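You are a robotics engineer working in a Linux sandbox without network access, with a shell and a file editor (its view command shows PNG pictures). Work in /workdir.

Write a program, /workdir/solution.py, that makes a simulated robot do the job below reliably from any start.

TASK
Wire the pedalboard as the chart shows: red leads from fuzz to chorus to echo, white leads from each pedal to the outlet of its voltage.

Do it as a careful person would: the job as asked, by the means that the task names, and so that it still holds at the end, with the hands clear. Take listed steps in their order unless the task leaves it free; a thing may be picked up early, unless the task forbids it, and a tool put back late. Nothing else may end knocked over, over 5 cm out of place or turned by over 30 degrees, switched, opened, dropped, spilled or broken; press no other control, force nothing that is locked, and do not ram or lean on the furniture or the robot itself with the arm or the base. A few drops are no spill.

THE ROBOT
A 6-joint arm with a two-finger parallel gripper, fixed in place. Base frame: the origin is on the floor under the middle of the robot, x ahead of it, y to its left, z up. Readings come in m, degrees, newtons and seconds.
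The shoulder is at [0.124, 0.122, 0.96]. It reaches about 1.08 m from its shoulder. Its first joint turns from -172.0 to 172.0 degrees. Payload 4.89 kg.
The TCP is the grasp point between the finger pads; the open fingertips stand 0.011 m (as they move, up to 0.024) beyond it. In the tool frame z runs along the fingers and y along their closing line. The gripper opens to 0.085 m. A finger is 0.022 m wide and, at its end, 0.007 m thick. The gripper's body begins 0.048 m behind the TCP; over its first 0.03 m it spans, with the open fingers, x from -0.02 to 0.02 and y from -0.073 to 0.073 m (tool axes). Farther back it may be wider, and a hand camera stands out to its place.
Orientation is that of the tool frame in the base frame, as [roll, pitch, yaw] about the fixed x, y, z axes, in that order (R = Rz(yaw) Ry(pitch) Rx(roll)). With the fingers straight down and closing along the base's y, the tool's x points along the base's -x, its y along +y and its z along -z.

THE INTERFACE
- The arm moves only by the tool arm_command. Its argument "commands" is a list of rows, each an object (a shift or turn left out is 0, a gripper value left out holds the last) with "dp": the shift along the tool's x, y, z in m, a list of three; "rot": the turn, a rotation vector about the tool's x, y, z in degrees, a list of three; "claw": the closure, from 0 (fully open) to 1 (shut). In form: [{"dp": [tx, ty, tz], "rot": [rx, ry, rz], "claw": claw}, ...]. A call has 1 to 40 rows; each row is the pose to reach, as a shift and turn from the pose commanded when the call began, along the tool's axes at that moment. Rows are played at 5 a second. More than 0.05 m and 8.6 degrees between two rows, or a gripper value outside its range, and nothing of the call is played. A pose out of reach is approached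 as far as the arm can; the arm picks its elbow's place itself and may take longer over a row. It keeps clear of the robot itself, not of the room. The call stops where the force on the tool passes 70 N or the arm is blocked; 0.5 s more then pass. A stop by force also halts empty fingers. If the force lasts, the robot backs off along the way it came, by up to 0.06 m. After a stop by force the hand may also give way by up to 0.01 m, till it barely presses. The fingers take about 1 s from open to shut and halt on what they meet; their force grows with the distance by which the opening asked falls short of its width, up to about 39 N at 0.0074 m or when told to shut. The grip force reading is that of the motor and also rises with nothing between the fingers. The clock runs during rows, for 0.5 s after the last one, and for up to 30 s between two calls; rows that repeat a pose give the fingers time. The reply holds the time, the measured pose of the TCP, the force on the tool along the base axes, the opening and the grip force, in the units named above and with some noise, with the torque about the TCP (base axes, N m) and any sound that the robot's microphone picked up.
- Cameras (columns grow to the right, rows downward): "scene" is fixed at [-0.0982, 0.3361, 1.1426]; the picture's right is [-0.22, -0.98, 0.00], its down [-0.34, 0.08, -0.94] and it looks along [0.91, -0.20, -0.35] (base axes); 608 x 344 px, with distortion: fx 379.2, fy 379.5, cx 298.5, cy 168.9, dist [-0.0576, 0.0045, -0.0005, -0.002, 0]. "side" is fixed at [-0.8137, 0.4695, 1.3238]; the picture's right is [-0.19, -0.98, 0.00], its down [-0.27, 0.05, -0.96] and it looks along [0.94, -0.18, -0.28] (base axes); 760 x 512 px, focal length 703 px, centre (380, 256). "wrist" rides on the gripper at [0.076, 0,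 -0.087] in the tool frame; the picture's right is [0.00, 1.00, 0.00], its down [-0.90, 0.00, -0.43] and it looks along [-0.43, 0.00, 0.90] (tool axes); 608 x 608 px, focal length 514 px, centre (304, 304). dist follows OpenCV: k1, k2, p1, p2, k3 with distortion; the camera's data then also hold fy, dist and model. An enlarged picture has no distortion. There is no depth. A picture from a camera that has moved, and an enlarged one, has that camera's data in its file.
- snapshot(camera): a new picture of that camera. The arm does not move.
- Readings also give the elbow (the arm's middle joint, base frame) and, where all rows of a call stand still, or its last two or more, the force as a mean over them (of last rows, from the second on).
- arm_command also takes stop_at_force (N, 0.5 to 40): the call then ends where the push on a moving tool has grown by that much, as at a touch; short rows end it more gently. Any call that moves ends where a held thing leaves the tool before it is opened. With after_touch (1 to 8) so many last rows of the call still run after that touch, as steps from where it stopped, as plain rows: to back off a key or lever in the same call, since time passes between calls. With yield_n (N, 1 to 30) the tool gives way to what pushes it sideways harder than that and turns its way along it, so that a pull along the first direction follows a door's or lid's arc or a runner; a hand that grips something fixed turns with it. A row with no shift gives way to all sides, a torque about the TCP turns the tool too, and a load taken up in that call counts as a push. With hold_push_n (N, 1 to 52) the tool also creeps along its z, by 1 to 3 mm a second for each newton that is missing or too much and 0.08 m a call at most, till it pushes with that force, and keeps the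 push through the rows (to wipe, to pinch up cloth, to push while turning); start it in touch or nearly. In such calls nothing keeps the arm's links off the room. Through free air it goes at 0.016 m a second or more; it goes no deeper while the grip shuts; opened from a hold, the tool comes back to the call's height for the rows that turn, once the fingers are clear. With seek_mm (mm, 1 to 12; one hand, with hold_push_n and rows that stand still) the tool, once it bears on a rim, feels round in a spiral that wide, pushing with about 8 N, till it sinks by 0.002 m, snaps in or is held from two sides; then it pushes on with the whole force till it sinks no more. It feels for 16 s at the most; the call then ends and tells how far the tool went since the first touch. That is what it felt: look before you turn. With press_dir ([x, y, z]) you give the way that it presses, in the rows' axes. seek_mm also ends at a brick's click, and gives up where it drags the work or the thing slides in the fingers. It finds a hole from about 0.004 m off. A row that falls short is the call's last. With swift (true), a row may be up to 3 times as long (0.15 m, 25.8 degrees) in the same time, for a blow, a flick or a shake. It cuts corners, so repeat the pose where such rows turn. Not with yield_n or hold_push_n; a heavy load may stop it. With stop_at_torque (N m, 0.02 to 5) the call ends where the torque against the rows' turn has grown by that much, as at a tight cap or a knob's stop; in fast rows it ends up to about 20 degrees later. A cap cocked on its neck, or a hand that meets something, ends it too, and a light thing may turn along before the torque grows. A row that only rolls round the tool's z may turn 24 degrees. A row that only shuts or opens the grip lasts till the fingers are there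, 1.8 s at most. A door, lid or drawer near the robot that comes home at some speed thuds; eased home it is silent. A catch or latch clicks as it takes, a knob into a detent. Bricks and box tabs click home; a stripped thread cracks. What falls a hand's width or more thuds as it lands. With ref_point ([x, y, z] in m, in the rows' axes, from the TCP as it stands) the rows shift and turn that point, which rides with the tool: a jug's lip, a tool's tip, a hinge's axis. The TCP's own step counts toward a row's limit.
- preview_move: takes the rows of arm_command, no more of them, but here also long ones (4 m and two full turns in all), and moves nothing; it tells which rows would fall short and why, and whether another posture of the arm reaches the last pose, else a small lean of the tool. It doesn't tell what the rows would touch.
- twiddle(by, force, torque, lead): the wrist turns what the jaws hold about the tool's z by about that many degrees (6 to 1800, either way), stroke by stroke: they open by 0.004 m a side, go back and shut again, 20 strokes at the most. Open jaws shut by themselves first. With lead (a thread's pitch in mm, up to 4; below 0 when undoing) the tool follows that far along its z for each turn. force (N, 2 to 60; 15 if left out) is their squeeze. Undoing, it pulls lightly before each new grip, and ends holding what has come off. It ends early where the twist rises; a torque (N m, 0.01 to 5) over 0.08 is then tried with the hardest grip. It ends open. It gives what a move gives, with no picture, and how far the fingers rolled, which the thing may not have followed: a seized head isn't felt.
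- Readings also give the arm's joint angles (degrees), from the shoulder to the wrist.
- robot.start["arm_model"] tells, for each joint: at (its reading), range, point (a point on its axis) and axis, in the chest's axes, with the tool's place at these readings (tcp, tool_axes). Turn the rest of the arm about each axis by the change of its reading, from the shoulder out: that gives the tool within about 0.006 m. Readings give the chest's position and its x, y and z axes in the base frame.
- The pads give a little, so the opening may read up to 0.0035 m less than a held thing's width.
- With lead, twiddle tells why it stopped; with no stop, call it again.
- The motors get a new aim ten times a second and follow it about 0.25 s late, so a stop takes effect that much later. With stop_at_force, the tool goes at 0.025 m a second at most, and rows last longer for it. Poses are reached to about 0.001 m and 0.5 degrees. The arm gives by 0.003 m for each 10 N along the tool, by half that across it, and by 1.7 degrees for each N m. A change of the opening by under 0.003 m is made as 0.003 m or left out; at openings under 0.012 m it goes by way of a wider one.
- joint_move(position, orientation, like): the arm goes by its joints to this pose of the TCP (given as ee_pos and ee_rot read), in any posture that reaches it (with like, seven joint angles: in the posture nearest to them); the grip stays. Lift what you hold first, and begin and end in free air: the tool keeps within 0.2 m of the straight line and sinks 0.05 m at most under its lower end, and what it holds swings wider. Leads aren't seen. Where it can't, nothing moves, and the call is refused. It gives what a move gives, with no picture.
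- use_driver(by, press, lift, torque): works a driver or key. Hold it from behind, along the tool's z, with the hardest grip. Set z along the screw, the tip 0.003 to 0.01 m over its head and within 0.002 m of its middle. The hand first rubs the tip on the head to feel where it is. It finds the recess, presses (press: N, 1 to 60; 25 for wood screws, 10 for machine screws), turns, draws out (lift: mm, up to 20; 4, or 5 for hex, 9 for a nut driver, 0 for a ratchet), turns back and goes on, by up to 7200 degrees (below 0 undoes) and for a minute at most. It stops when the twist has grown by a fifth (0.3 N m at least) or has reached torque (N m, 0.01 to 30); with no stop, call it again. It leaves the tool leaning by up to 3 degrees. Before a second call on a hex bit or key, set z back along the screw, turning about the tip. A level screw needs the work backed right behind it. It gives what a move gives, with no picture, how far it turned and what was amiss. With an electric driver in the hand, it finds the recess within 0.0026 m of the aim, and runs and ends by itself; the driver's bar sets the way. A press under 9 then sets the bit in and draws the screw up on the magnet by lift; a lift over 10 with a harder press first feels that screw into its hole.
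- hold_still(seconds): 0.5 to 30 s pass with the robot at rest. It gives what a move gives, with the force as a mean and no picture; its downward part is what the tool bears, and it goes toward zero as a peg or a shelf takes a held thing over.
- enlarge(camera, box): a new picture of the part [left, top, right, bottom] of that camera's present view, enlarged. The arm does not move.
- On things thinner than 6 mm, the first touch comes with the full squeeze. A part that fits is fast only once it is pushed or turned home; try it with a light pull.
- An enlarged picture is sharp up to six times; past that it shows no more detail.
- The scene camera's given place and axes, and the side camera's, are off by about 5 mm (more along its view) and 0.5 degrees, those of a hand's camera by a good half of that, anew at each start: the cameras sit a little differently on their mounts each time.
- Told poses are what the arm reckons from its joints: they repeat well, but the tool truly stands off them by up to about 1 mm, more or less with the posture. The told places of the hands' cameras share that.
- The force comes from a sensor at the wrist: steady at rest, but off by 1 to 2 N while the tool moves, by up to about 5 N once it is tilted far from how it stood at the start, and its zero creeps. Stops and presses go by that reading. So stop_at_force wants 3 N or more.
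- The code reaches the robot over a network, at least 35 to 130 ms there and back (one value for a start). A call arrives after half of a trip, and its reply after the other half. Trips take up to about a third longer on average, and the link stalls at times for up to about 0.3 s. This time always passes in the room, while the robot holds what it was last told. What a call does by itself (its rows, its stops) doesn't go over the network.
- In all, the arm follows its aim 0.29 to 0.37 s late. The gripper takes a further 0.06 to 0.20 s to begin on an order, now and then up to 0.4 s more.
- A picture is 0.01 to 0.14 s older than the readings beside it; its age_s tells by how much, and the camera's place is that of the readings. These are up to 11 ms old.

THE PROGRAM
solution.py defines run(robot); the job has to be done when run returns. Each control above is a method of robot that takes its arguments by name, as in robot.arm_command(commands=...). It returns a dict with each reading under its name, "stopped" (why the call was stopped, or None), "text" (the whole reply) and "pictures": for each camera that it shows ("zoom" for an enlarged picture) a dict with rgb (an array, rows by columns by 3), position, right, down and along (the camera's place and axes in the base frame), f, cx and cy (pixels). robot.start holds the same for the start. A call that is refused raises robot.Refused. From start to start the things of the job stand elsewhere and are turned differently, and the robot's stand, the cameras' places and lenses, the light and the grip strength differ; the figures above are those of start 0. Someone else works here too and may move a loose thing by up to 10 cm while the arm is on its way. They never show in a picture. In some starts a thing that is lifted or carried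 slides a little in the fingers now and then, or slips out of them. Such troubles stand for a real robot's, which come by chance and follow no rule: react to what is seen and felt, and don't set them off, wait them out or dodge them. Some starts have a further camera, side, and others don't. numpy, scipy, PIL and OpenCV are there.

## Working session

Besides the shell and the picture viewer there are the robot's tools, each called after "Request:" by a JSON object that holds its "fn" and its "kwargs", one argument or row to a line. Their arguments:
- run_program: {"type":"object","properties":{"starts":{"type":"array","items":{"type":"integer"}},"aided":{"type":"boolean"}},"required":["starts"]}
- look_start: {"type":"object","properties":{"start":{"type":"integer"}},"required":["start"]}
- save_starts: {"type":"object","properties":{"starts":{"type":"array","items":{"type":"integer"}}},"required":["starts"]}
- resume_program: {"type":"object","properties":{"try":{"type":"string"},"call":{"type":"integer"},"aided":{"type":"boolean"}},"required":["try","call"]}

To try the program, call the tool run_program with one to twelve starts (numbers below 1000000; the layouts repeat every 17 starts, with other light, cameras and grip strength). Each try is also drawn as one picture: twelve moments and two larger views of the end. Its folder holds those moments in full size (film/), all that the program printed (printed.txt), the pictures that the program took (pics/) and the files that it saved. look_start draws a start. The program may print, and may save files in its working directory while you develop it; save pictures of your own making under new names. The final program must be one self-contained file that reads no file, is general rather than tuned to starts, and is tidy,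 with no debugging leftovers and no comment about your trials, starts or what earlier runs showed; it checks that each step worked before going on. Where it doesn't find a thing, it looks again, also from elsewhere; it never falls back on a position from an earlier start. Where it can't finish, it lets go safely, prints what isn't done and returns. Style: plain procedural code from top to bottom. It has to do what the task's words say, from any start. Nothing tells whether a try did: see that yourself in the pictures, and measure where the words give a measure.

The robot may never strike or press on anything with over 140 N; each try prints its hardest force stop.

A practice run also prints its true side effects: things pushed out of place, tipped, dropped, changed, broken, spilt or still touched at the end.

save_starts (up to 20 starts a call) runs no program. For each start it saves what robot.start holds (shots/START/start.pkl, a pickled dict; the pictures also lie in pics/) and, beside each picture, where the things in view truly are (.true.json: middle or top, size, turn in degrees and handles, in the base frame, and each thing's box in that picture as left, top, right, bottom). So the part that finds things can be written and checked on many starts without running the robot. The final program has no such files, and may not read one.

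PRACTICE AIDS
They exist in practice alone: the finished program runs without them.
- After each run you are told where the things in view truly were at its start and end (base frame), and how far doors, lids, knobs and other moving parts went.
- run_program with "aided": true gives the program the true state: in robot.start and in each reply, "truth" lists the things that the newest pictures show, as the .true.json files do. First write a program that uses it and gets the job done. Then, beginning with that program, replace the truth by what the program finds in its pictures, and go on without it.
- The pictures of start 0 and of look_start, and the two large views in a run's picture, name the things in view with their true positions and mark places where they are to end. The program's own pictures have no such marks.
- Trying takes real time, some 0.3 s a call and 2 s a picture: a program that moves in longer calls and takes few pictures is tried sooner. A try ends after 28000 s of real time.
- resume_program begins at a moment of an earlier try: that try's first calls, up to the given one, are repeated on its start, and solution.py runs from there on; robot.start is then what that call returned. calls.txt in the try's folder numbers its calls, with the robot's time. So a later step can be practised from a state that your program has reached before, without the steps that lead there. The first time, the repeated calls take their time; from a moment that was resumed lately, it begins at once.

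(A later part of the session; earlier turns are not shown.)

```bash
cd /workdir && cat src/p3_board.py src/p4_leads.py
```

```text
# ---------------------------------------------------------------- the pedalboard

def fit_outlines(views, board):
    """Shift and turn the board till the three pedals' outlines cover their colours in the views."""
    pictures = [(view, pedal_colours(view.rgb)) for view in views]
    corners = np.array(list(itertools.product((-0.055, 0.055), (0.0, 0.13), (0.022, BOX_TOP))))

    def moved(change):
        return Record(yaw=board.yaw + change[2], origin=from_board(board, [change[0], change[1], 0]))

    def cover(change):
        total = 0.0
        for (view, colours), (k, box) in itertools.product(pictures, enumerate(("fuzz", "chorus", "echo"))):
            outline = project(view, from_board(moved(change), corners + [BOXES[box], 0, 0]))
            mask = np.zeros(colours.shape[:2], np.uint8)
            cv2.fillConvexPoly(mask, cv2.convexHull(np.int32(outline * 16)), 1, shift=4)
            total += colours[..., k][mask > 0].sum() - 0.15 * np.count_nonzero(mask)
        return total

    best = np.zeros(3)
    for size in (0.02, 0.01, 0.005, 0.002):
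        steps = np.vstack([np.zeros(3), np.eye(3), -np.eye(3)]) * [size, size, 200 * size]
        for _ in range(6):
            choice = int(np.argmax([cover(best + step) for step in steps]))
            best = best + steps[choice]
            if choice == 0:
                break
    return moved(best)


def roundness(patch, cell, radius):
    """For each place in the patch: how much of the disc round it is made of concentric rings."""
    reach = int(radius / cell)
    ring = (np.hypot(*np.mgrid[-reach:reach + 1, -reach:reach + 1]) * cell / 0.0005).astype(int)
    rings = [np.float32(ring == k) for k in range(int(radius / 0.0005))]
    patch = np.sqrt(patch.astype(np.float32))
    sums = [cv2.filter2D(patch, -1, kernel) for kernel in rings]
    disc = sum(rings)
    flat = sum(sums) ** 2 / disc.sum()
    explained = sum(total ** 2 / kernel.sum() for total, kernel in zip(sums, rings)) - flat
    spread = cv2.filter2D(patch ** 2, -1, disc) - flat
    return explained.sum(-1) / (spread.sum(-1) + 0.05 * disc.sum())


def peak(scores, near, reach):
    """Highest score within reach of the cell near, and its place to a fraction of a cell."""
    low = np.maximum(np.array(near) - reach, 1)
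    high = np.minimum(np.array(near) + reach + 1, np.array(scores.shape) - 1)
    part = scores[low[0]:high[0], low[1]:high[1]]
    row, column = np.unravel_index(part.argmax(), part.shape) + low
    place = []
    for index, (a, b, c) in ((row, scores[row - 1:row + 2, column]), (column, scores[row, column - 1:column + 2])):
        place.append(index + np.clip(0.5 * (a - c) / min(a - 2 * b + c, -1e-9), -0.5, 0.5))
    return float(scores[row, column]), place


def spot_jacks(view, board, jacks, doubt, radius=0.0095):
    """Where the view shows these jacks of one box on the plane of its face: {jack: place in board axes}."""
    cell = 0.00025
    places = np.array([jack_place(jack) for jack in jacks])
    rim = doubt + radius + 0.003
    xs = np.arange(places[0, 0] - rim, places[-1, 0] + rim, cell)
    zs = JACK_HEIGHT + np.arange(-rim, rim, cell)
    grid = plane(board.origin, board_axes(board)[:, 0], UP, xs, zs)
    scores = roundness(sample(view.rgb, project(view, grid)), cell, radius)
    offsets = np.rint((places[:, 0] - places[0, 0]) / cell).astype(int)
    together = sum(np.roll(cv2.dilate(scores, np.ones((5, 5))), -offset, axis=1) for offset in offsets)
    row, column = np.rint(peak(together, [int(rim / cell)] * 2, int(doubt / cell))[1]).astype(int)
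    found = {}
    for jack, offset in zip(jacks, offsets):
        score, place = peak(scores, [row, column + offset], 8)
        if score > 0.35:
            found[jack] = np.array([xs[0] + place[1] * cell, 0.0, zs[0] + place[0] * cell])
    return found


def adjust(job, sightings, with_mount):
    """Fit the board's place, and the hand camera's seat if asked, to (picture, jack, pixel) sightings."""
    board, mount = job.board, job.mount

    def unpack(x):
        return Record(origin=board.origin + x[:3], yaw=board.yaw + np.degrees(x[3])), x[4:] if with_mount else mount

    def misses(x):
        moved, seat = unpack(x)
        views = {id(picture): make_view(picture, seat) for picture, _, _ in sightings}
        gaps = [project(views[id(picture)], from_board(moved, jack_place(jack))) - pixel
                for picture, jack, pixel in sightings]
        return np.r_[np.ravel(gaps) / 1.5, seat[:3] / 0.002, seat[3:] / 0.004,
                     (moved.origin[2] - BENCH_HEIGHT) / 0.0007, x[3] / 0.05]

    fit = least_squares(misses, np.r_[np.zeros(4), mount if with_mount else []], loss="soft_l1", x_scale=0.001)
    job.board, job.mount = unpack(fit.x)
    return 1.5 * float(np.median(np.abs(fit.fun[:2 * len(sightings)])))


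def label(view, board, place):
    """The lettering over a jack, as a small grey picture."""
    grid = plane(from_board(board, place), board_axes(board)[:, 0], UP,
                 np.arange(-0.016, 0.016, 0.0003), np.arange(0.009, 0.023, 0.0003))
    return sample(view.rgb, project(view, grid)).min(-1).astype(np.float32)


def survey_faces(job, with_mount):
    """Look at each box's face from close by and refine the board. Returns the labels that were read."""
    sightings, labels = [], {}
    tours = [("chorus", 0, 28, 0.29), ("echo", 22, 30, 0.20), ("chorus", -30, 15, 0.18), ("chorus", 0, 32, 0.19),
             ("supply", 30, 15, 0.18), ("supply", 0, 32, 0.19), ("fuzz", -22, 30, 0.20)]
    for box, turn, pitch, distance in tours:
        target = from_board(job.board, jack_place((box, 0)))
        poses = [camera_pose(target, distance, job.board.yaw + turn * share, pitch - less)
                 for less in (0, 10, -10) for share in (1, 0, -1)]
        pose = next((pose for pose in poses if reachable(job, *pose)), None)
        if pose is None:
            continue
        travel(job, pose, opening=0.085, height=0.12)
        view = look(job)
        found = spot_jacks(view, job.board, [(box, k) for k in (-1, 0, 1)], 0.008 if sightings else 0.03)
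        sightings += [(view.picture, jack, project(view, from_board(job.board, place))) for jack, place in found.items()]
        if len(found) == 3 and (pitch > 20 or (box, 0) not in labels):
            labels.update({jack: label(view, job.board, place) for jack, place in found.items()})
        if len(sightings) >= 2:
            adjust(job, sightings, False)
    if len({jack[0] for _, jack, _ in sightings}) < 3 or adjust(job, sightings, with_mount) > 3:
        raise Trouble("the jacks are not where the pedals seem to be")
    return labels


def find_board(job, with_mount):
    """Find the pedalboard with the fixed camera or by sweeping the hand camera, then measure it closely."""
    for bearing in (None, 15, -25, 55, -65):
        views = [make_view(job.robot.snapshot(camera="scene")["pictures"]["scene"])]
        if bearing is not None:
            travel(job, (0.5 * heading(bearing) + UP * (BENCH_HEIGHT + 0.5), (bearing, 0, 0)), opening=0.085)
            views.append(look(job))
        board = find_board_roughly(views)
        for _ in range(3):
            if board is None:
                break
            travel(job, overhead_pose(job, board, 0.0), opening=0.085)
            view = look(job)
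            before, board = board, find_board_roughly([view])
            if board is not None and np.linalg.norm(board.origin - before.origin) < 0.08:
                job.board = fit_outlines([view], board)
                try:
                    return survey_faces(job, with_mount)
                except Trouble as trouble:
                    print(trouble)
                    break
    raise Trouble("the pedalboard was not found")


def plan_wiring(labels):
    """The wires to lay, each a colour and two jacks, from the labels: OUT to the next IN, like voltage to like."""
    if len(labels) < len(JACKS):
        raise Trouble("not all labels could be read")
    pedals = ("fuzz", "chorus", "echo")

    def width(jack):
        ink = labels[jack][4:-4].max(0)
        return np.ptp(np.nonzero(ink > (ink.min() + ink.max()) / 2)[0])

    def likeness(pedal, k):
        return cv2.matchTemplate(labels["supply", k], labels[pedal, 0][3:-3, 4:-4], cv2.TM_CCOEFF_NORMED).max()

    out = {pedal: max((-1, 1), key=lambda k: width((pedal, k))) for pedal in pedals}
    outlets = max(itertools.permutations((-1, 0, 1)), key=lambda order: sum(map(likeness, pedals, order)))
    outlet = dict(zip(pedals, outlets))
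    return ([Record(colour="red", jacks=[(a, out[a]), (b, -out[b])]) for a, b in zip(pedals, pedals[1:])]
            + [Record(colour="white", jacks=[(pedal, 0), ("supply", outlet[pedal])]) for pedal in pedals[::-1]])


# ---------------------------------------------------------------- the leads

def bench_map(board, views, centre, size, cell):
    """Views taken from one spot, redrawn as one view straight down, with masks of the red and white leads."""
    axes = board_axes(board) * [1, -1, -1]
    position = np.mean([view.position for view in views], axis=0)
    corner = np.r_[centre[:2], board.origin[2] + 0.005] - axes[:, :2] @ size / 2
    grid = plane(corner, axes[:, 0], axes[:, 1], np.arange(0, size[0], cell), np.arange(0, size[1], cell))
    local = (corner - position) @ axes
    top = Record(position=position, axes=axes, f=local[2] / cell, centre=-local[:2] / cell, k1=0.0, cell=cell)
    blocked = np.zeros(grid.shape[:2], np.uint8)
    corners = from_board(board, list(itertools.product((-0.292, 0.292), (-0.002, 0.15), (0.0, 0.022)))
                         + list(itertools.product((-0.27, 0.27), (-0.002, 0.13), (BOX_TOP + 0.002,))))
    cv2.fillConvexPoly(blocked, cv2.convexHull(np.int32(project(top, corners))), 1)
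    top.rgb, inside = np.zeros(grid.shape, np.uint8), np.zeros(grid.shape[:2], np.float32)
    ratio = np.ones(grid.shape[:2], np.float32)
    for view in views:
        pixels = project(view, grid)
        rgb = sample(view.rgb, pixels)
        margin = np.minimum(pixels, np.array(view.rgb.shape[1::-1]) - 1 - pixels).min(-1).astype(np.float32)
        pale = cv2.GaussianBlur(rgb.min(-1), (0, 0), 0.6)
        usable = (margin > 0) & (blocked == 0) & (redness(rgb) < 0.2)
        ground = np.where(usable, pale, np.median(pale[usable]) if usable.any() else 1).astype(np.uint8)
        ground = cv2.medianBlur(ground, int(0.02 / cell) * 2 + 1)
        better = margin > inside
        top.rgb[better], inside[better] = rgb[better], margin[better]
        ratio[better] = (pale / np.maximum(ground, 40.0))[better]
    top.seen = (inside > 1) & (blocked == 0)
    rise = ratio - 1
    crest = cv2.dilate(rise, square(0.002, cell))
    edges = cv2.dilate(cv2.morphologyEx(cv2.GaussianBlur(rise, (0, 0), 0.0005 / cell), cv2.MORPH_GRADIENT,
                                        square(0.0007, cell)), square(0.006, cell))
    white = np.clip((rise - 0.07) / (np.clip(crest, 0.28, 0.9) - 0.07), 0, 1) * np.clip(edges / 0.06 - 1, 0, 1)
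    top.masks = {"red": np.float32(redness(top.rgb)), "white": np.float32(white)}
    top.clutter = np.float32((np.maximum(*top.masks.values()) > 0.5) & top.seen)
    return top


def square(reach, cell):
    return np.ones((round(reach / cell) * 2 + 1,) * 2, np.uint8)


def redness(rgb):
    red, green, blue = cv2.split(cv2.GaussianBlur(rgb, (0, 0), 0.6).astype(np.float32))
    return np.clip(((red - green - np.maximum(green - blue, 0)) / (red + 15) - 0.12) / 0.45, 0, 1)


def plug_pattern(colour):
    """Points in a plug's own plane, and weights that add up to 1 where a mask shows just that plug."""
    lead = LEADS[colour]
    x, y = np.mgrid[-0.036:0.03:0.001, -0.0105:0.0106:0.00075].reshape(2, -1)
    y_off, front = np.abs(y), x - lead.half
    parts = [((np.abs(x) < lead.half) & (y_off < lead.radius), 0.8),
             ((x < -lead.half) & (x > -lead.back - 0.008) & (y_off < lead.cable), 0.2),
             ((np.abs(x) < lead.half) & (y_off > lead.radius) & (y_off < lead.radius + 0.003), -0.3),
             ((x < -lead.half - 0.002) & (x > -lead.back) & (y_off > 0.005) & (y_off < 0.008), -0.12),
             ((front > 0) & (front < 0.007) & (y_off < lead.radius) & (y_off > 0.003 * (colour == "white")), -0.3),
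             ((front > 0.012) & (front < 0.017) & (y_off < 0.003), -0.12)]
    weights = sum(part * share / max(part.sum(), 1) for part, share in parts)
    return np.c_[x, y][weights != 0], weights[weights != 0]


def fit_plug(top, colour, place, yaw, reach):
    """The plug that fits the mask best near this place and heading."""
    points, weights = plug_pattern(colour)
    lead, sight = LEADS[colour], place - top.position
    bulge = np.sqrt(np.maximum(lead.radius ** 2 - points[:, 1] ** 2, 0)) * abs(sight @ heading(yaw) / sight[2])
    points[:, 0] += bulge * np.clip(points[:, 0] / lead.half, -1, 1)
    best = np.array([place[0], place[1], yaw])
    for size in (reach, reach / 2, reach / 4, reach / 8, reach / 16):
        tries = best + np.array(list(itertools.product((0, -1, 1), repeat=3))) * [size, size, 3000 * size]
        ahead = np.array([heading(angle) for angle in tries[:, 2]])[:, None]
        spots = (np.c_[tries[:, :2], np.full(len(tries), place[2])][:, None]
                 + points[:, :1] * ahead + points[:, 1:] * np.cross(UP, ahead))
        scores = np.minimum(1.4 * sample(top.masks[colour], project(top, spots)), 1) @ weights
        best = tries[scores.argmax()]
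    return Record(colour=colour, place=np.r_[best[:2], place[2]], yaw=wrap(best[2]), score=float(scores.max()), jack=None)


def find_plugs(top, board, colour):
    """The likely loose plugs of one colour, best first."""
    coarse = 0.0014
    mask = cv2.resize(np.minimum(1.4 * top.masks[colour], 1) * top.seen, None, fx=top.cell / coarse,
                      fy=top.cell / coarse, interpolation=cv2.INTER_AREA)
    points, weights = plug_pattern(colour)
    yaws, scores = np.arange(0, 360, 10), []
    for yaw in yaws:
        spots = (points[:, :1] * heading(yaw) + points[:, 1:] * heading(yaw + 90)) @ top.axes[:, :2]
        kernel = np.zeros((57, 57), np.float32)
        np.add.at(kernel, tuple(np.rint(spots[:, ::-1] / coarse + 28).astype(int).T), weights)
        scores.append(cv2.filter2D(mask, -1, kernel, borderType=cv2.BORDER_CONSTANT))
    best, which, plugs = np.max(scores, axis=0), np.argmax(scores, axis=0), []
    for _ in range(2 * LEADS[colour].count + 6):
        row, column = np.unravel_index(best.argmax(), best.shape)
        if best[row, column] < 0.42:
            break
        cv2.circle(best, (int(column), int(row)), 6, 0, -1)
        place = unproject(top, (np.array([column, row]) + 0.5) * coarse / top.cell - 0.5,
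                          board.origin[2] + LEADS[colour].radius)
        plugs.append(fit_plug(top, colour, place, yaws[which[row, column]], 0.002))
    kept = []
    for plug in sorted(plugs, key=lambda plug: -plug.score):
        gaps = [plug.place - other.place for other in kept]
        if plug.score > 0.5 and all(abs(gap @ heading(other.yaw)) > 1.6 * LEADS[colour].half
                                    or abs(gap @ heading(other.yaw + 90)) > 0.009 for gap, other in zip(gaps, kept)):
            kept.append(plug)
    return kept


def unproject(view, pixel, height):
    sight = view.axes @ np.r_[(pixel - view.centre) / view.f, 1]
    return view.position + sight * (height - view.position[2]) / sight[2]


def seated_plug(board, colour, jack):
    return Record(colour=colour, place=from_board(board, jack_place(jack) - [0, LEADS[colour].half, 0]),
                  yaw=board.yaw, score=1.0, jack=jack)


def cable_root(plug):
    return plug.place - LEADS[plug.colour].back * heading(plug.yaw)


def trace(top, board, plug, ends, length):
    """Follow the cable out of a plug. Returns {index of an end: (cost, path)}, under None how far it shows."""
    lead, stride = LEADS[plug.colour], 0.004
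    other = top.masks["white" if plug.colour == "red" else "red"]
    own = cv2.GaussianBlur(top.masks[plug.colour], (0, 0), 0.0007 / top.cell)
    likely = np.where(top.seen, np.maximum(own, 0.6 * cv2.dilate(other, np.ones((3, 3)))), 0.35).astype(np.float32)
    turns = np.array([-24, -16, -10, -6, -3, 0, 3, 6, 10, 16, 24.0])
    floor, root = board.origin[2] + lead.cable, cable_root(plug)
    places = root + np.array([-0.001, 0, 0.001])[:, None] * heading(plug.yaw + 90)
    yaws, costs = np.full(3, plug.yaw + 180), np.zeros(3)
    history, best_costs, arrivals = [(places, None)], [0.0], {}
    for count in range(1, int(length / stride) + 10):
        fall = min(count * stride / (DROOP if plug.jack else 0.03), 1)
        height = root[2] + (floor - root[2]) * fall ** 2 * (3 - 2 * fall)
        parents = np.repeat(np.arange(len(yaws)), len(turns))
        yaws = (yaws[:, None] + turns).ravel()
        drop = np.clip(height - places[0, 2], -0.9 * stride, 0.9 * stride)
        run = np.sqrt(stride ** 2 - drop ** 2)
        ahead = np.c_[run * np.cos(np.radians(yaws)), run * np.sin(np.radians(yaws)), np.full(len(yaws), drop)]
        places = places[parents] + ahead
        shown = sample(likely, project(top, np.stack([places, places - ahead / 2], axis=1)))
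        costs = (costs[:, None] + (turns / 9) ** 2).ravel() + 4 * ((1 - shown) ** 2).sum(1)
        order = np.argsort(costs)
        order = order[costs[order] < costs[order[0]] + 45]
        keys = (np.floor(places[order, :2] / 0.0009) @ [1e7, 1e3]) + np.floor(yaws[order] % 360 / 3)
        order = order[np.sort(np.unique(keys, return_index=True)[1])][:700]
        places, yaws, costs = places[order], yaws[order], costs[order]
        history.append((places, parents[order]))
        best_costs.append(costs[0])
        for index, end in enumerate(ends):
            if end is plug or count * stride < 0.6 * length:
                continue
            gap = (cable_root(end) - places)[:, :2]
            along, aside = gap @ heading(end.yaw)[:2], gap @ heading(end.yaw + 90)[:2]
            surplus = (count * stride + along - length) / (0.008 if plug.jack else 0.003)
            total = (costs + (aside / 0.001) ** 2 + (wrap(yaws - end.yaw) / 12) ** 2 + 8 * np.log1p(surplus ** 2 / 4)
                     + (best_costs[-1] / count + 0.3) * max(length / stride - count, 0)
                     + 1e4 * ((along < 0) | (along > stride)))
            if total.min() < arrivals.get(index, (500,))[0]:
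                arrivals[index] = (total.min(), count, total.argmin())
    lost = np.nonzero(np.array(best_costs[6:]) - best_costs[:-6] > 22)[0]
    arrivals[None] = (0.0, lost[0] + 2 if len(lost) else int(length / stride), 0)
    paths = {}
    for index, (cost, count, state) in arrivals.items():
        path = []
        for places, parents in history[count::-1]:
            path.append(places[state])
            state = None if parents is None else parents[state]
        paths[index] = (cost, np.array(path[::-1]))
    return paths


def pair_plugs(top, board, colour, seated, wanted):
    """Sort the plugs of one colour into leads: records of two plugs, the path between them and a margin of trust.

    seated are plugs whose other end is still loose; an end that is not found is None."""
    lost = 170.0
    plugs = seated + find_plugs(top, board, colour)[:2 * wanted - len(seated) + 3]
    traces = [trace(top, board, plug, plugs, LEADS[colour].length) for plug in plugs]
    links = {}
    for a, b in itertools.permutations(range(len(plugs)), 2):
        if b in traces[a] and not plugs[b].jack:
            cost = traces[a][b][0] + 80 * (2 - plugs[a].score - plugs[b].score)
            if cost < links.get((b, a), np.inf):
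                links.pop((b, a), None)
                links[a, b] = cost
    links.update({(a, None): lost + 80 * (1 - plug.score) for a, plug in enumerate(plugs)})
    choices = []
    for count in range(wanted + 1):
        for choice in itertools.combinations(links, count):
            used = [index for link in choice for index in link if index is not None]
            if len(set(used)) == len(used) and set(range(len(seated))) <= set(used):
                choices.append((sum(map(links.get, choice)) + (wanted - count) * (lost + 40), choice))
    choices.sort(key=lambda choice: choice[0])
    leads = []
    for a, b in choices[0][1]:
        rival = next((cost for cost, choice in choices if (a, b) not in choice), np.inf)
        leads.append(Record(plugs=[plugs[a], None if b is None else plugs[b]], path=traces[a][b][1],
                            cost=links[a, b], margin=rival - choices[0][0]))
    return leads
```

```bash
cd /workdir && cat src/p5_look.py src/p7_run.py
```

```text
# ---------------------------------------------------------------- looking

def zoom(job, left, top, size):
    """An enlarged square of the hand camera's view, given in shares of the picture's width."""
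    width = job.robot.start["pictures"]["wrist"]["rgb"].shape[1]
    return look(job, [round(share * width) for share in (left, top, left + size, top + size)])


def survey(job):
    """Map the bench before the board from above; find the board anew if it has been moved."""
    for _ in range(3):
        board, views = job.board, []
        pose = overhead_pose(job, board, 0.16)
        for angle, left in ((SWING, 0.375), (-SWING, 0.0)):
            travel(job, swung(pose, heading(board.yaw), angle), opening=0.085)
            views.append(zoom(job, left, 0.05, 0.625))
        seen = fit_outlines(views, board)
        if np.linalg.norm(seen.origin - board.origin) < 0.012 and abs(seen.yaw - board.yaw) < 2.5:
            break
        print("the pedalboard has been moved")
        find_board(job, False)
    return bench_map(board, views, from_board(board, [0, -0.11, 0]), np.array([1.0, 0.44]), 0.0007)


def close_look(job, place, yaw):
    """Map a hand's breadth round this place from close above."""
    bearing = np.degrees(np.arctan2(place[1], place[0]))
    for facing, pitch in itertools.product((yaw, bearing), (-8, 2, 12, 22, 32)):
        pose = camera_pose(place, 0.24, facing, pitch, 12)
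        if reachable(job, *pose):
            travel(job, pose, opening=0.04)
            view = zoom(job, 0.25, 0.07, 0.5)
            centre = unproject(view, project(view, place), job.board.origin[2])
            return bench_map(job.board, [view], centre, np.array([0.16, 0.16]), 0.00035)
    raise Trouble("no close view is within reach")


def seat_gap(top, board, colour, jack):
    """How far the plug in this jack stands out from home, or None where no plug shows in it."""
    home, inward = seated_plug(board, colour, jack), heading(board.yaw)
    fits = [fit_plug(top, colour, home.place - out * inward, board.yaw, 0.002)
            for out in np.arange(0, LEADS[colour].pin + 0.003, 0.005)]
    best = max(fits, key=lambda plug: plug.score)
    aside, along, _ = to_board(board, best.place) - to_board(board, home.place)
    return -along if best.score > 0.55 and abs(aside) < 0.005 else None


def far_jack(wire, jack):
    return wire.jacks[1 - wire.jacks.index(jack)]


def turning(path):
    """By how many degrees a cable turns left along its path."""
    steps = np.diff(path, axis=0)
    yaws = np.degrees(np.unwrap(np.arctan2(steps[:, 1], steps[:, 0])))
    return yaws[-1] - yaws[0]


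def loose_ends(job, top, wire):
    """The ways to go on with this wire: which loose plug might go into which of its jacks.

    Each has the cable's path from that plug on, and a heading counted in the turns that leave the cable uncurled."""
    board, colour = job.board, wire.colour
    open_wires = [other for other in job.wires if other.colour == colour and not set(other.jacks) <= set(job.seated)]
    dangling = [seated_plug(board, colour, jack) for other in open_wires for jack in other.jacks if jack in job.seated]
    anchor = next((jack for jack in wire.jacks if jack in job.seated), None)
    ends = []
    for lead in pair_plugs(top, board, colour, dangling, len(open_wires)):
        if lead.plugs[0].jack != anchor:
            continue
        for plug, other, path in ((*lead.plugs, lead.path), (*lead.plugs[::-1], lead.path[::-1])):
            found = plug is not None
            if not found:
                ahead = path[0] - path[min(5, len(path) - 1)]
                yaw = np.degrees(np.arctan2(ahead[1], ahead[0]))
                plug = Record(colour=colour, place=path[0] + 0.05 * heading(yaw), yaw=yaw, jack=None)
            for jack in wire.jacks:
                if jack == anchor or plug.jack:
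                    continue
                bend = 180 * np.sign(jack_place(far_jack(wire, jack))[0] - jack_place(jack)[0])
                spare = turning(path) - bend
                natural = spare if anchor else spare / 2
                turn = natural + wrap(board.yaw - plug.yaw - natural)
                ends.append(Record(colour=colour, place=plug.place, yaw=board.yaw - turn, jack=jack, other=other,
                                   found=found, path=path, margin=lead.margin,
                                   winding=abs(turn) + abs(turn - spare)))
    return ends


# ---------------------------------------------------------------- the job

def check_seats(job, top, closely):
    """See that the plugs set so far are in and home, and mend one that isn't. Returns whether all were."""
    for jack, colour in sorted(job.seated.items(), key=lambda item: jack_place(item[0])[0]):
        gap = seat_gap(top, job.board, colour, jack)
        if closely or gap is None or gap > 0.004 or jack not in job.snapped:
            view = close_look(job, seated_plug(job.board, colour, jack).place, job.board.yaw)
            gap = seat_gap(view, job.board, colour, jack)
            if gap is None:
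                print(f"the plug has left jack {jack}")
                del job.seated[jack]
                job.snapped.discard(jack)
            elif gap > 0.002 or jack not in job.snapped:
                press_again(job, jack, gap)
            else:
                continue
            return False
    return True


def effort(job, top, end):
    """How little this plug suits as the next one: far from its jack, wound up, hemmed in or doubtful."""
    board = job.board
    way = np.linalg.norm(end.place - from_board(board, jack_place(end.jack)))
    outward = -to_board(board, end.path)[:, 1].mean()
    return (way + 6 * outward + 0.001 * end.winding + 0.2 * (plug_grip(job, top, end) is None)
            + 0.3 * spoilt(job, end.place) + 0.1 * (end.margin < 15) + 1.0 * (end.other is None) + 2.0 * (not end.found))


def next_plug(job, top, wire):
    """Set one more plug of this wire into its jack, or else move it to where that can be done."""
    ends, job.solids = loose_ends(job, top, wire), solids(job)
    if not ends:
        raise Trouble(f"no loose {wire.colour} lead is to be seen")
    end = min(ends, key=lambda end: effort(job, top, end))
    doubtful = end.other is not None and end.other.jack and end.margin < 10 and end.jack not in job.doubted
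    if doubtful:
        job.doubted.add(end.jack)
    elif plug_grip(job, None, end):
        view = close_look(job, end.place, end.yaw)
        plug = next((plug for plug in find_plugs(view, job.board, end.colour)
                     if np.linalg.norm(plug.place - end.place) < 0.01 and abs(wrap(plug.yaw - end.yaw)) < 25), None)
        if plug is None:
            job.spoilt.append(end.place)
            raise Trouble("the plug is not where it seemed to be")
        end.place, end.yaw = plug.place, end.yaw + wrap(plug.yaw - end.yaw)
        grip = plug_grip(job, view, end)
        if grip:
            return plug_in(job, top, end, grip)
    shift_lead(job, top, end)


def wire_board(job):
    """Go on plug by plug, from a fresh look each time, till every lead is seen to be home."""
    for _ in range(50):
        try:
            top = survey(job)
            wire = next((wire for wire in job.wires if not set(wire.jacks) <= set(job.seated)), None)
            if check_seats(job, top, closely=wire is None):
                if wire is None:
                    return True
                next_plug(job, top, wire)
        except Trouble as trouble:
            print(trouble)
            if job.held:
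                lay_down(job)
    return False


def run(robot):
    job = new_job(robot)
    try:
        job.wires = plan_wiring(find_board(job, True))
        done = wire_board(job)
        travel(job, overhead_pose(job, job.board, 0.16), opening=0.085)
    except (Trouble, robot.Refused) as trouble:
        print(trouble)
        done = False
        if job.held:
            lay_down(job)
    if done:
        print("The pedalboard is wired.")
    else:
        left = [wire.jacks for wire in job.wires if not set(wire.jacks) <= set(job.seated)]
        print("Not done:", left or "the wiring as a whole has not been confirmed")
```

```bash
cd /workdir && cat src/p6_hand.py; cat tmp/dev.py; cat tmp/t8.py; cat tmp/m.py
```

```text
# ---------------------------------------------------------------- grips

def solids(job):
    """Points along the edges of what the hand must keep off: frame, boxes, knobs, chart and seated plugs."""
    points = []
    for half, front, back, height in ((0.292, 0, 0.15, 0.022), (0.27, 0, 0.13, BOX_TOP), (0.255, 0.03, 0.11, 0.084),
                                      (0.33, 0.15, 0.2, 0.03), (0.33, 0.15, 0.2, 0.12), (0.33, 0.15, 0.2, 0.2)):
        points += [(x, front, height) for x in np.arange(-half, half, 0.005)]
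        points += [(x, y, height) for x in (-half, half) for y in np.arange(front, back, 0.005)]
    for jack, colour in job.seated.items():
        points += [jack_place(jack) + [x, -y, 0.004] for x in (-0.005, 0.005)
                   for y in np.arange(0, LEADS[colour].half + LEADS[colour].back + 0.01, 0.005)]
    return from_board(job.board, points)


def hand_fits(job, place, angles, opening):
    """Whether the hand keeps clear at this pose, and the arm reaches both it and the air above it."""
    x, y, z = ((job.solids - place) @ tool_axes(angles)).T
    up = FINGER_TIP - z
    wide = opening / 2 + np.interp(up, [0, 0.02, 0.037, 0.05, 0.09], [0.01, 0.017, 0.019, 0.035, 0.059])
    deep = np.interp(up, [0.037, 0.045, 0.09, 0.1], [0.014, 0.023, 0.023, 0.045])
    fingers = (up > -0.004) & (np.abs(y) < wide) & (np.abs(x) < deep)
    camera = (up > 0.082) & (np.abs(y) < 0.05) & (x > 0) & (x < 0.11)
    return not np.any(fingers | camera) and reachable(job, place, angles) and reachable(job, place + 0.12 * UP, angles)


def tip_depth(angles, opening=0.0):
    """How far the lowest corner of the fingers lies under the TCP."""
    return np.abs(tool_axes(angles)[2]) @ [FINGER_HALF, opening / 2 + FINGER_THICKNESS, FINGER_TIP]


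def grip_pose(job, spot, angles, opening=0.0):
    """The pose in which the fingers stand on the bench with their middle line through this spot."""
    along = tool_axes(angles)[:, 2]
    level = job.board.origin[2] + tip_depth(angles, opening)
    return spot + along * (level - spot[2]) / along[2], np.array(angles, float)


def jaws_free(top, spot, yaw, radius, opening):
    """Whether nothing lies where the open fingers come down on both sides of this spot."""
    side = np.arange(radius + 0.0008 + 2 * top.cell, opening / 2 + FINGER_THICKNESS + 0.001, 0.0005)
    grid = plane(spot, heading(yaw), heading(yaw + 90), np.arange(-0.0125, 0.0126, 0.0005), np.r_[-side, side])
    return sample(top.clutter, project(top, grid)).sum() * 0.0005 ** 2 < 4e-6


def spoilt(job, place):
    return any(np.linalg.norm((place - other)[:2]) < 0.012 for other in job.spoilt)


def plug_grip(job, top, end):
    """A grip on the plug's body with which it can be set into its jack, or None. Without a map it ignores cables."""
    lead = LEADS[end.colour]
    if not end.found or spoilt(job, end.place):
        return None
    jack = seated_plug(job.board, end.colour, end.jack)
    for pitch in (3, 11, 19, 27):
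        at_jack, angles = grip_pose(job, jack.place * [1, 1, 0] + end.place * UP, (jack.yaw, pitch, 0))
        if not reachable(job, at_jack + (JACK_HEIGHT + 0.01) * UP + 0.01 * heading(jack.yaw), angles):
            continue
        for play, along in itertools.product((0.011, 0.006), np.arange(lead.half - 0.016, 0.003 - lead.half, -0.003)):
            spot, opening = end.place + along * heading(end.yaw), 2 * lead.radius + play
            pose = grip_pose(job, spot, (end.yaw, pitch, 0))
            if (top is None or jaws_free(top, spot, end.yaw, lead.radius, opening)) and hand_fits(job, *pose, opening):
                return Record(pose=pose, opening=opening, width=2 * lead.radius, spot=spot, bare=True)
    return None


def spare_grip(job, top, end):
    """Any grip that will move this end, on the plug or on the cable near it, leaning off the board if need be."""
    lead, path = LEADS[end.colour], end.path
    spots = [(0, end.place, heading(end.yaw), lead.radius, True), (40, end.place, heading(end.yaw), lead.radius, False)]
    spots = spots * end.found + [(index, path[index], path[index - 3] - path[index + 3], lead.cable, True)
                                 for index in range(4, len(path) - 3)]
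    leans = itertools.product((0, 12, 24), (0, 10, -10, 18, -18, 25, -25), (0.014, 0.007))
    choices = sorted(itertools.product(spots, leans), key=lambda pair: pair[0][0] + np.abs(pair[1]) @ [0.3, 0.6, -900])
    for (_, spot, ahead, radius, bare), (pitch, roll, play) in choices:
        opening = max(2 * radius + play, 0.013)
        bearing = np.degrees(np.arctan2(spot[1], spot[0]))
        yaw = bearing + wrap(2 * (np.degrees(np.arctan2(ahead[1], ahead[0])) - bearing)) / 2
        if (opening / 2 + FINGER_THICKNESS) * np.sin(np.radians(abs(roll))) > radius + 0.0006:
            continue
        if spot[2] > job.board.origin[2] + 0.008 or spoilt(job, spot):
            continue
        pose = grip_pose(job, spot, (yaw, pitch, roll), opening)
        if (not bare or jaws_free(top, spot, yaw, radius, opening)) and hand_fits(job, *pose, opening):
            return Record(pose=pose, opening=opening, width=2 * radius, spot=spot, bare=bare)
    return None


def take(job, grip):
    """Feel for the bench with the open fingers and close them. Returns the bench's height as felt."""
    place, angles = grip.pose
    travel(job, (place + 0.06 * UP, angles), opening=grip.opening)
    job.spoilt.append(grip.spot)
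    if move(job, (place + 0.008 * UP, angles), settle=1, stop_at_force=6):
        raise Trouble("the fingers met something over the bench")
    touched = move(job, (place - 0.005 * UP, angles), step=0.002, stop_at_force=4)
    level = job.place[2]
    if not touched or (grip.bare and level > place[2] + 0.0024):
        raise Trouble("the fingers did not come down on the bare bench")
    move(job, (np.r_[place[:2], level + 0.0008], angles))
    note(job, job.robot.arm_command(commands=[{"claw": 1.0}] * 3))
    job.held = grip.width
    check_hold(job)
    job.spoilt.pop()
    return level - tip_depth(angles, grip.opening)


def check_hold(job):
    if not job.held - 0.0025 < job.reply["grip_width"] < job.held + 0.0012 or job.reply["grip_width"] < 0.001:
        raise Trouble("the fingers do not hold what they should")


def release(job):
    """Open the fingers a little and draw them up."""
    note(job, job.robot.arm_command(commands=[{"claw": 1 - (job.reply["grip_width"] + 0.011) / 0.085}] * 2))
    job.held = None
    move(job, (job.place + 0.05 * UP, job.angles), stop_at_force=8)


def lay_down(job):
    """Lower what the fingers hold till they meet the bench, and let go of it."""
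    floor = job.board.origin[2] + tip_depth(job.angles, job.held)
    if job.place[2] > floor + 0.002:
        move(job, (np.r_[job.place[:2], floor + 0.001], job.angles), step=0.005, stop_at_force=5)
    release(job)


def carry(job, end, place, angles, margin):
    """Draw what was just gripped back and up from under other cables, and bring it over place."""
    board = job.board
    level = board.origin[2] + CARRY_HEIGHT + tip_depth(angles)
    start = job.place
    for back in (0.05, 0.025, 0.0):
        lifted = np.r_[(start - back * heading(end.yaw))[:2], level]
        if all(hand_fits(job, start + share * (lifted - start), job.angles, job.held + 0.008) for share in (0.3, 0.6, 1)):
            break
    ways = [(lifted, job.angles)]
    near = to_board(board, lifted)[1] + margin
    if near > 0:
        ways.append((lifted - near * heading(board.yaw), job.angles))
    if move(job, *ways, (np.r_[place[:2], level], angles), step=0.02, stop_at_force=7):
        raise Trouble("the lead was held back or lost on the way")
    check_hold(job)


# ---------------------------------------------------------------- moving a plug into the open

def open_spots(job, top, end):
    """Places and turns for this plug on a free part of the bench, best first."""
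    lead, board = LEADS[end.colour], job.board
    others = np.uint8(top.clutter)
    outline = np.vstack([end.place + (lead.half + lead.pin) * heading(end.yaw), cable_root(end)])
    for line, width in ((outline, 2 * lead.radius), (end.path, 2 * lead.cable)):
        cv2.polylines(others, [np.int32(project(top, line))], False, 0, int((width + 0.004) / top.cell))
    room = cv2.distanceTransform(1 - others, cv2.DIST_L2, 3) * top.cell
    xs, ys, turns = np.mgrid[-0.32:0.33:0.015, -0.175:-0.07:0.0125, -75:76:15].reshape(3, -1)
    places = from_board(board, np.c_[xs, ys, np.full(len(xs), lead.radius)])
    aheads = np.array([heading(end.yaw + turn) for turn in turns])
    axis = places[:, None] + np.linspace(-lead.back, lead.half + lead.pin, 7)[:, None] * aheads[:, None]
    clear = (sample(room, project(top, axis)) + [0.008, 0.004, 0, 0, 0, 0.004, 0.008]).min(1)
    costs = (np.linalg.norm(places - end.place, axis=1) + 0.0006 * np.abs(turns) - 10 * np.minimum(clear, 0.025)
             + 0.003 * np.maximum(np.abs(end.yaw + turns - board.yaw) - 100, 0)
             + 3 * np.maximum(np.hypot(places[:, 0], places[:, 1]) - 0.88, 0))
    for place in job.spoilt + [end.place]:
        costs += 0.3 * (np.linalg.norm((places - place)[:, :2], axis=1) < 0.03)
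    if end.other is not None and end.other.jack:
        costs += 10 * np.maximum(np.linalg.norm(axis[:, 0] - cable_root(end.other), axis=1) - 0.85 * lead.length, 0)
    return [(places[index], turns[index]) for index in np.argsort(costs)[:600]]


def open_pose(job, top, end, pose):
    """Where the hand, gripping this end in this pose, should lay it down."""
    for place, turn in open_spots(job, top, end):
        shift = Rotation.from_euler("z", turn, degrees=True).apply(pose[0] - end.place)
        target = np.r_[(place + shift)[:2], pose[0][2]], pose[1] * [1, 1, 0] + [turn, 0, 0]
        x, y, _ = to_board(job.board, target[0])
        if abs(x) < 0.35 and -0.2 < y < -0.06 and hand_fits(job, *target, 0.024):
            return target
    return None


def shift_lead(job, top, end):
    """Take the lead as best may be and lay this end in the open."""
    grip = spare_grip(job, top, end)
    target = grip and open_pose(job, top, end, grip.pose)
    if not target:
        job.spoilt.append(grip.spot if grip else end.place)
        raise Trouble("the lead can't be moved from where it lies")
    take(job, grip)
    carry(job, end, *target, 0.06)
    lay_down(job)


# ---------------------------------------------------------------- plugging in

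def push_home(job, **options):
    """Push the held plug into the board's face. Returns whether it was heard to snap in."""
    way = (job.axes.T @ heading(job.board.yaw)).tolist()
    reply = note(job, job.robot.arm_command(commands=[{}] * 10, hold_push_n=22, press_dir=way, **options))
    return "snap" in reply["text"]


def plug_in(job, top, end, grip):
    """Pick the plug up, bring it before its jack and push it home."""
    lead, board, inward = LEADS[end.colour], job.board, heading(job.board.yaw)
    bench = take(job, grip)
    offset = job.axes.T @ (np.r_[end.place[:2], bench + lead.radius] - job.place) * [1, 0, 1]
    angles = np.array([board.yaw, grip.pose[1][1], 0])
    home = seated_plug(board, end.colour, end.jack).place - tool_axes(angles) @ offset
    before = home - (lead.pin + 0.012) * inward
    carry(job, end, before - 0.006 * inward, angles, lead.pin + lead.half + 0.02)
    for rise in (0.0, -0.004, 0.004):
        if move(job, (before + rise * UP, angles), step=0.01, settle=2, stop_at_force=7):
            break
        move(job, (home + rise * UP + 0.003 * inward, angles), step=0.002, stop_at_force=5)
        snapped = "snap" in job.reply["text"] or push_home(job, seek_mm=4)
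        check_hold(job)
        if snapped or (home - job.place) @ inward < 0.4 * lead.pin:
            job.seated[end.jack] = end.colour
            if snapped:
                job.snapped.add(end.jack)
            return release(job)
        move(job, (job.place - (job.place - before) @ inward * inward, job.angles), step=0.005, stop_at_force=25)
    place, angles = open_pose(job, top, end, grip.pose) or grip.pose
    move(job, (job.place - 0.01 * inward + 0.02 * UP, job.angles), (place + CARRY_HEIGHT * UP, angles),
         step=0.02, stop_at_force=7)
    raise Trouble("the plug did not go into its jack")


def press_again(job, jack, gap):
    """Grip a plug that stands out of its jack and push it home."""
    lead, board = LEADS[job.seated[jack]], job.board
    spot = from_board(board, jack_place(jack) - [0, max(gap, 0) + 0.018, JACK_HEIGHT - lead.radius])
    poses = [grip_pose(job, spot, (board.yaw, pitch, 0)) for pitch in (3, 11, 19, 27)]
    poses = [(place + (JACK_HEIGHT - lead.radius) * UP, angles) for place, angles in poses]
    place, angles = next((pose for pose in poses if reachable(job, pose[0] + 0.03 * heading(board.yaw), pose[1])), poses[-1])
    travel(job, (place + 0.04 * UP, angles), opening=2 * lead.radius + 0.011)
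    if move(job, (place, angles), step=0.004, stop_at_force=5):
        raise Trouble("the fingers met something beside the plug")
    note(job, job.robot.arm_command(commands=[{"claw": 1.0}] * 3))
    if job.reply["grip_width"] > lead.radius:
        push_home(job)
        job.snapped.add(jack)
    else:
        del job.seated[jack]
    release(job)


# ---- development logging
import pickle as _pk, time as _time
_log = []
def _tb(job, p): return np.round(to_board(job.board, p) * 1000).astype(int).tolist()
def _wrap(name, before=None, after=None):
    real = globals()[name]
    def spy(*a, **k):
        if before: before(*a, **k)
        r = real(*a, **k)
        if after: after(r, *a, **k)
        return r
    globals()[name] = spy
_n = [0]
def _save(name, top, ends=(), job=None):
    im = top.rgb.copy()
    for e in ends:
        cv2.polylines(im, [np.int32(project(top, e.path))], False, (0, 0, 255), 1)
        cv2.arrowedLine(im, tuple(np.int32(project(top, e.place))), tuple(np.int32(project(top, e.place + 0.04 * heading(e.yaw)))), (0, 255, 0), 1)
    cv2.imwrite(f'{_n[0]:02d}{name}.jpg', im[:, :, ::-1])
def _bm(r, board, views, centre, size, cell):
    r.args = ((board.origin, board.yaw), [dict(v.picture) for v in views], centre, size, cell)
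_wrap('bench_map', after=_bm)
def _sv(r, job):
    _n[0] += 1
    print(f'--- round {_n[0]} t={job.reply["time_s"]}')
    _save('s', r)
    _pk.dump(dict(args=r.args, mount=job.mount, seated=dict(job.seated), wires=[(w.colour, w.jacks) for w in job.wires], model=job.model, spoilt=list(job.spoilt), snapped=set(job.snapped), truth=job.reply.get('truth')), open(f'{_n[0]:02d}s.pkl', 'wb'))
_wrap('survey', after=_sv)
def _cl(r, job, place, yaw):
    _n.append(0); _save(f'c{len(_n)}', r); _pk.dump(dict(args=r.args, mount=job.mount), open(f'{_n[0]:02d}c{len(_n)}.pkl', 'wb'))
_wrap('close_look', after=_cl)
def _le(r, job, top, wire):
    _save('s', top, r)
    print('  ends', wire.jacks, [(_tb(job, e.place)[:2], round(e.yaw - job.board.yaw), e.found, round(e.margin)) for e in r if e.jack == r[0].jack])
_wrap('loose_ends', after=_le)
_gaps = []
def _sg(r, top, board, colour, jack): _gaps.append(None if r is None else round(r * 1000, 1))
_wrap('seat_gap', after=_sg)
def _cs(r, job, top, closely): print('  gaps', [g if g is None else float(g) for g in _gaps]); _gaps.clear()
_wrap('check_seats', after=_cs)
def _fo(r, views, board):
    if len(views) > 1 and np.linalg.norm(r.origin - board.origin) > 0.005: print('  outline', (to_board(board, r.origin) * 1000).round(1), round(r.yaw - board.yaw, 1))
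_wrap('fit_outlines', after=_fo)
_wrap('plug_in', before=lambda job, top, end, grip: print('  PLUG', end.colour, _tb(job, end.place), round(end.yaw - job.board.yaw), '->', end.jack, 'pitch', grip.pose[1][1], 'open', round(grip.opening, 4), 'along', round(1000 * (grip.spot - end.place) @ heading(end.yaw))))
_wrap('shift_lead', before=lambda job, top, end: print('  SHIFT', end.colour, _tb(job, end.place), round(end.yaw - job.board.yaw)))
_wrap('open_pose', after=lambda r, job, top, end, pose: r and print('   from', _tb(job, pose[0]), pose[1].round(), 'to', _tb(job, r[0]), r[1].round()))
_wrap('take', after=lambda r, job, grip: print('   bench', round(1000 * (r - job.board.origin[2]), 1), 'width', job.reply['grip_width'], job.reply['grip_force']))
_wrap('press_again', before=lambda job, jack, gap: print('  PRESS', jack, gap))
def _nt(r, job, reply):
    heard = [l for l in reply.get('text', '').split('\n') if l.startswith('heard') or 'since the first' in l]
    st = reply.get('stopped')
    _log.append(f"{reply['time_s']} {_tb(job, job.place) if job.board else ''} {job.angles.round(1)} F{reply['force']} w{reply['grip_width']} {heard} {st}")
    open('moves.txt', 'a').write(_log[-1] + '\n')
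    if heard or (st and job.held): print('    ', reply['time_s'], (to_board(job.board, job.place) * 1000).round(1), job.angles.round(1), 'w', reply['grip_width'], heard, (st or '')[:75])
_wrap('note', after=_nt)
def _ca(r, job, *a):
    _n.append(0); cv2.imwrite(f'{_n[0]:02d}h{len(_n)}.jpg', look(job).rgb[:, :, ::-1])
_wrap('carry', after=_ca)
import sys,pickle,time,glob
exec(''.join(open(f).read() for f in sorted(glob.glob('src/p*.py'))))
TOPS=Record(cell=0.0008,left=-0.285,front=0.003)
def box_tops(board, views):
    grid = plane(board.origin + BOX_TOP * UP, *board_axes(board).T[:2], np.arange(-0.285, 0.285, 0.0008), np.arange(0.003, 0.07, 0.0008))
    total = 0
    for view in views:
        grey = np.log(np.float32(view.rgb).mean(-1) + 20)
        total += sample(grey - cv2.GaussianBlur(grey, (0, 0), 10), project(view, grid))
    return total
def follow(ref,now,board):
    warp=np.eye(2,3,dtype=np.float32)
    for blur in (6,2.5,0.8):
        match,warp=cv2.findTransformECC(*[cv2.GaussianBlur(i,(0,0),blur) for i in (ref,now)],warp,cv2.MOTION_EUCLIDEAN,(3,40,1e-5),None,1)
    corner=np.array([-0.285,0.003])
    shift=corner+0.0008*(warp@np.r_[-corner/0.0008,1])
    return match,Record(origin=from_board(board,np.r_[shift,0]),yaw=board.yaw+np.degrees(np.arctan2(warp[1,0],warp[0,0])))
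ims=[]
for run in ('009_start0','009_start12'):
    ref=None
    for f in sorted(glob.glob(f'runs/{run}/??s.pkl')):
        d=pickle.load(open(f,'rb'));b=Record(origin=d['args'][0][0],yaw=d['args'][0][1]);views=[make_view(p,d['mount']) for p in d['args'][1]]
        now=box_tops(b,views)
        if ref is None: ref=now;b0=b;ims.append(now)
        t=time.time();m,s=follow(ref,now,b)
        print(f[-7:-4],round(m,2),(to_board(b0,s.origin)[:2]*1000).round(1),round(s.yaw-b0.yaw,2),'| est',(to_board(b0,b.origin)[:2]*1000).round(1),round(b.yaw-b0.yaw,2),round(time.time()-t,2))
    ims.append(now)
cv2.imwrite('tmp/a.png',cv2.resize(np.vstack([np.clip(128+200*i[::-1],0,255) for i in ims]).astype(np.uint8),None,fx=2,fy=2))
import sys,cv2,numpy as np,glob
run=sys.argv[1]; ims=[]
for n in sys.argv[2:]:
    f=sorted(glob.glob(f'runs/{run}/{n}*.jpg'))[0]; im=cv2.imread(f)
    if im.shape[1]>1000: im=im[110:580,130:1330]; im=cv2.resize(im,(800,313),interpolation=cv2.INTER_AREA)
    else:
        im=cv2.resize(im,(313,313),interpolation=cv2.INTER_AREA)
    cv2.putText(im,f.split('/')[-1][:-4],(5,20),0,0.7,(0,255,255),2); ims.append(im)
rows=[[]]
for im in ims:
    if sum(i.shape[1] for i in rows[-1])+im.shape[1]>1600: rows.append([])
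    rows[-1].append(im)
cv2.imwrite('tmp/a.png',np.vstack([np.hstack(r+[np.zeros((313,1600-sum(i.shape[1] for i in r),3),np.uint8)]) for r in rows]))
```

View /workdir/start0/pics/000_side.png

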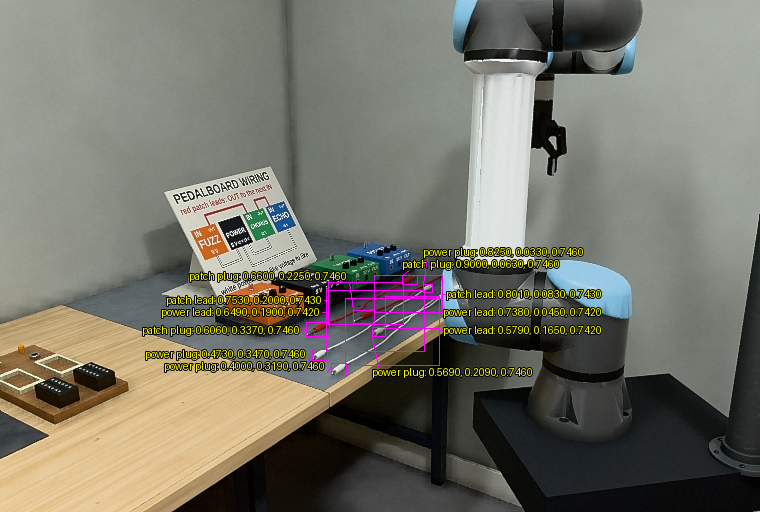

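```bash
cd /workdir && ls runs runs/009_start0 | head -120; python3 tmp/m.py 009_start0 01s 02s 03s 04s 05s 06s 08s 10s
```

```text
runs:
002_start4
003_start2
004_start2
005_start2
006_start0
006_start1
006_start9
007_start5
007_start6
008_start0
008_start1
008_start10
008_start12
008_start13
008_start15
008_start3
008_start4
008_start7
008_start9
009_start0
009_start12
010_start0
010_start12

runs/009_start0:
01c2.jpg
01c2.pkl
01h3.jpg
01s.jpg
01s.pkl
02c4.jpg
02c4.pkl
02s.jpg
02s.pkl
03c5.jpg
03c5.pkl
03h6.jpg
03s.jpg
03s.pkl
04c7.jpg
04c7.pkl
04h8.jpg
04s.jpg
04s.pkl
05c9.jpg
05c9.pkl
05s.jpg
05s.pkl
06c10.jpg
06c10.pkl
06h11.jpg
06s.jpg
06s.pkl
07c12.jpg
07c12.pkl
07s.jpg
07s.pkl
08c13.jpg
08c13.pkl
08s.jpg
08s.pkl
09c14.jpg
09c14.pkl
09s.jpg
09s.pkl
10c15.jpg
10c15.pkl
10h16.jpg
10s.jpg
10s.pkl
11c17.jpg
11c17.pkl
11h18.jpg
11s.jpg
11s.pkl
12c19.jpg
12c19.pkl
12s.jpg
12s.pkl
13c20.jpg
13c20.pkl
13s.jpg
13s.pkl
14c21.jpg
14c21.pkl
14h22.jpg
14s.jpg
14s.pkl
15c23.jpg
15c23.pkl
15s.jpg
15s.pkl
16c24.jpg
16c24.pkl
16h25.jpg
16s.jpg
16s.pkl
17c26.jpg
17c26.pkl
17h27.jpg
17s.jpg
17s.pkl
18c28.jpg
18c28.pkl
18h29.jpg
18s.jpg
18s.pkl
19c30.jpg
19c30.pkl
19h31.jpg
19s.jpg
19s.pkl
20c32.jpg
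20c32.pkl
20h33.jpg
20s.jpg
20s.pkl
21c34.jpg
21c34.pkl
```

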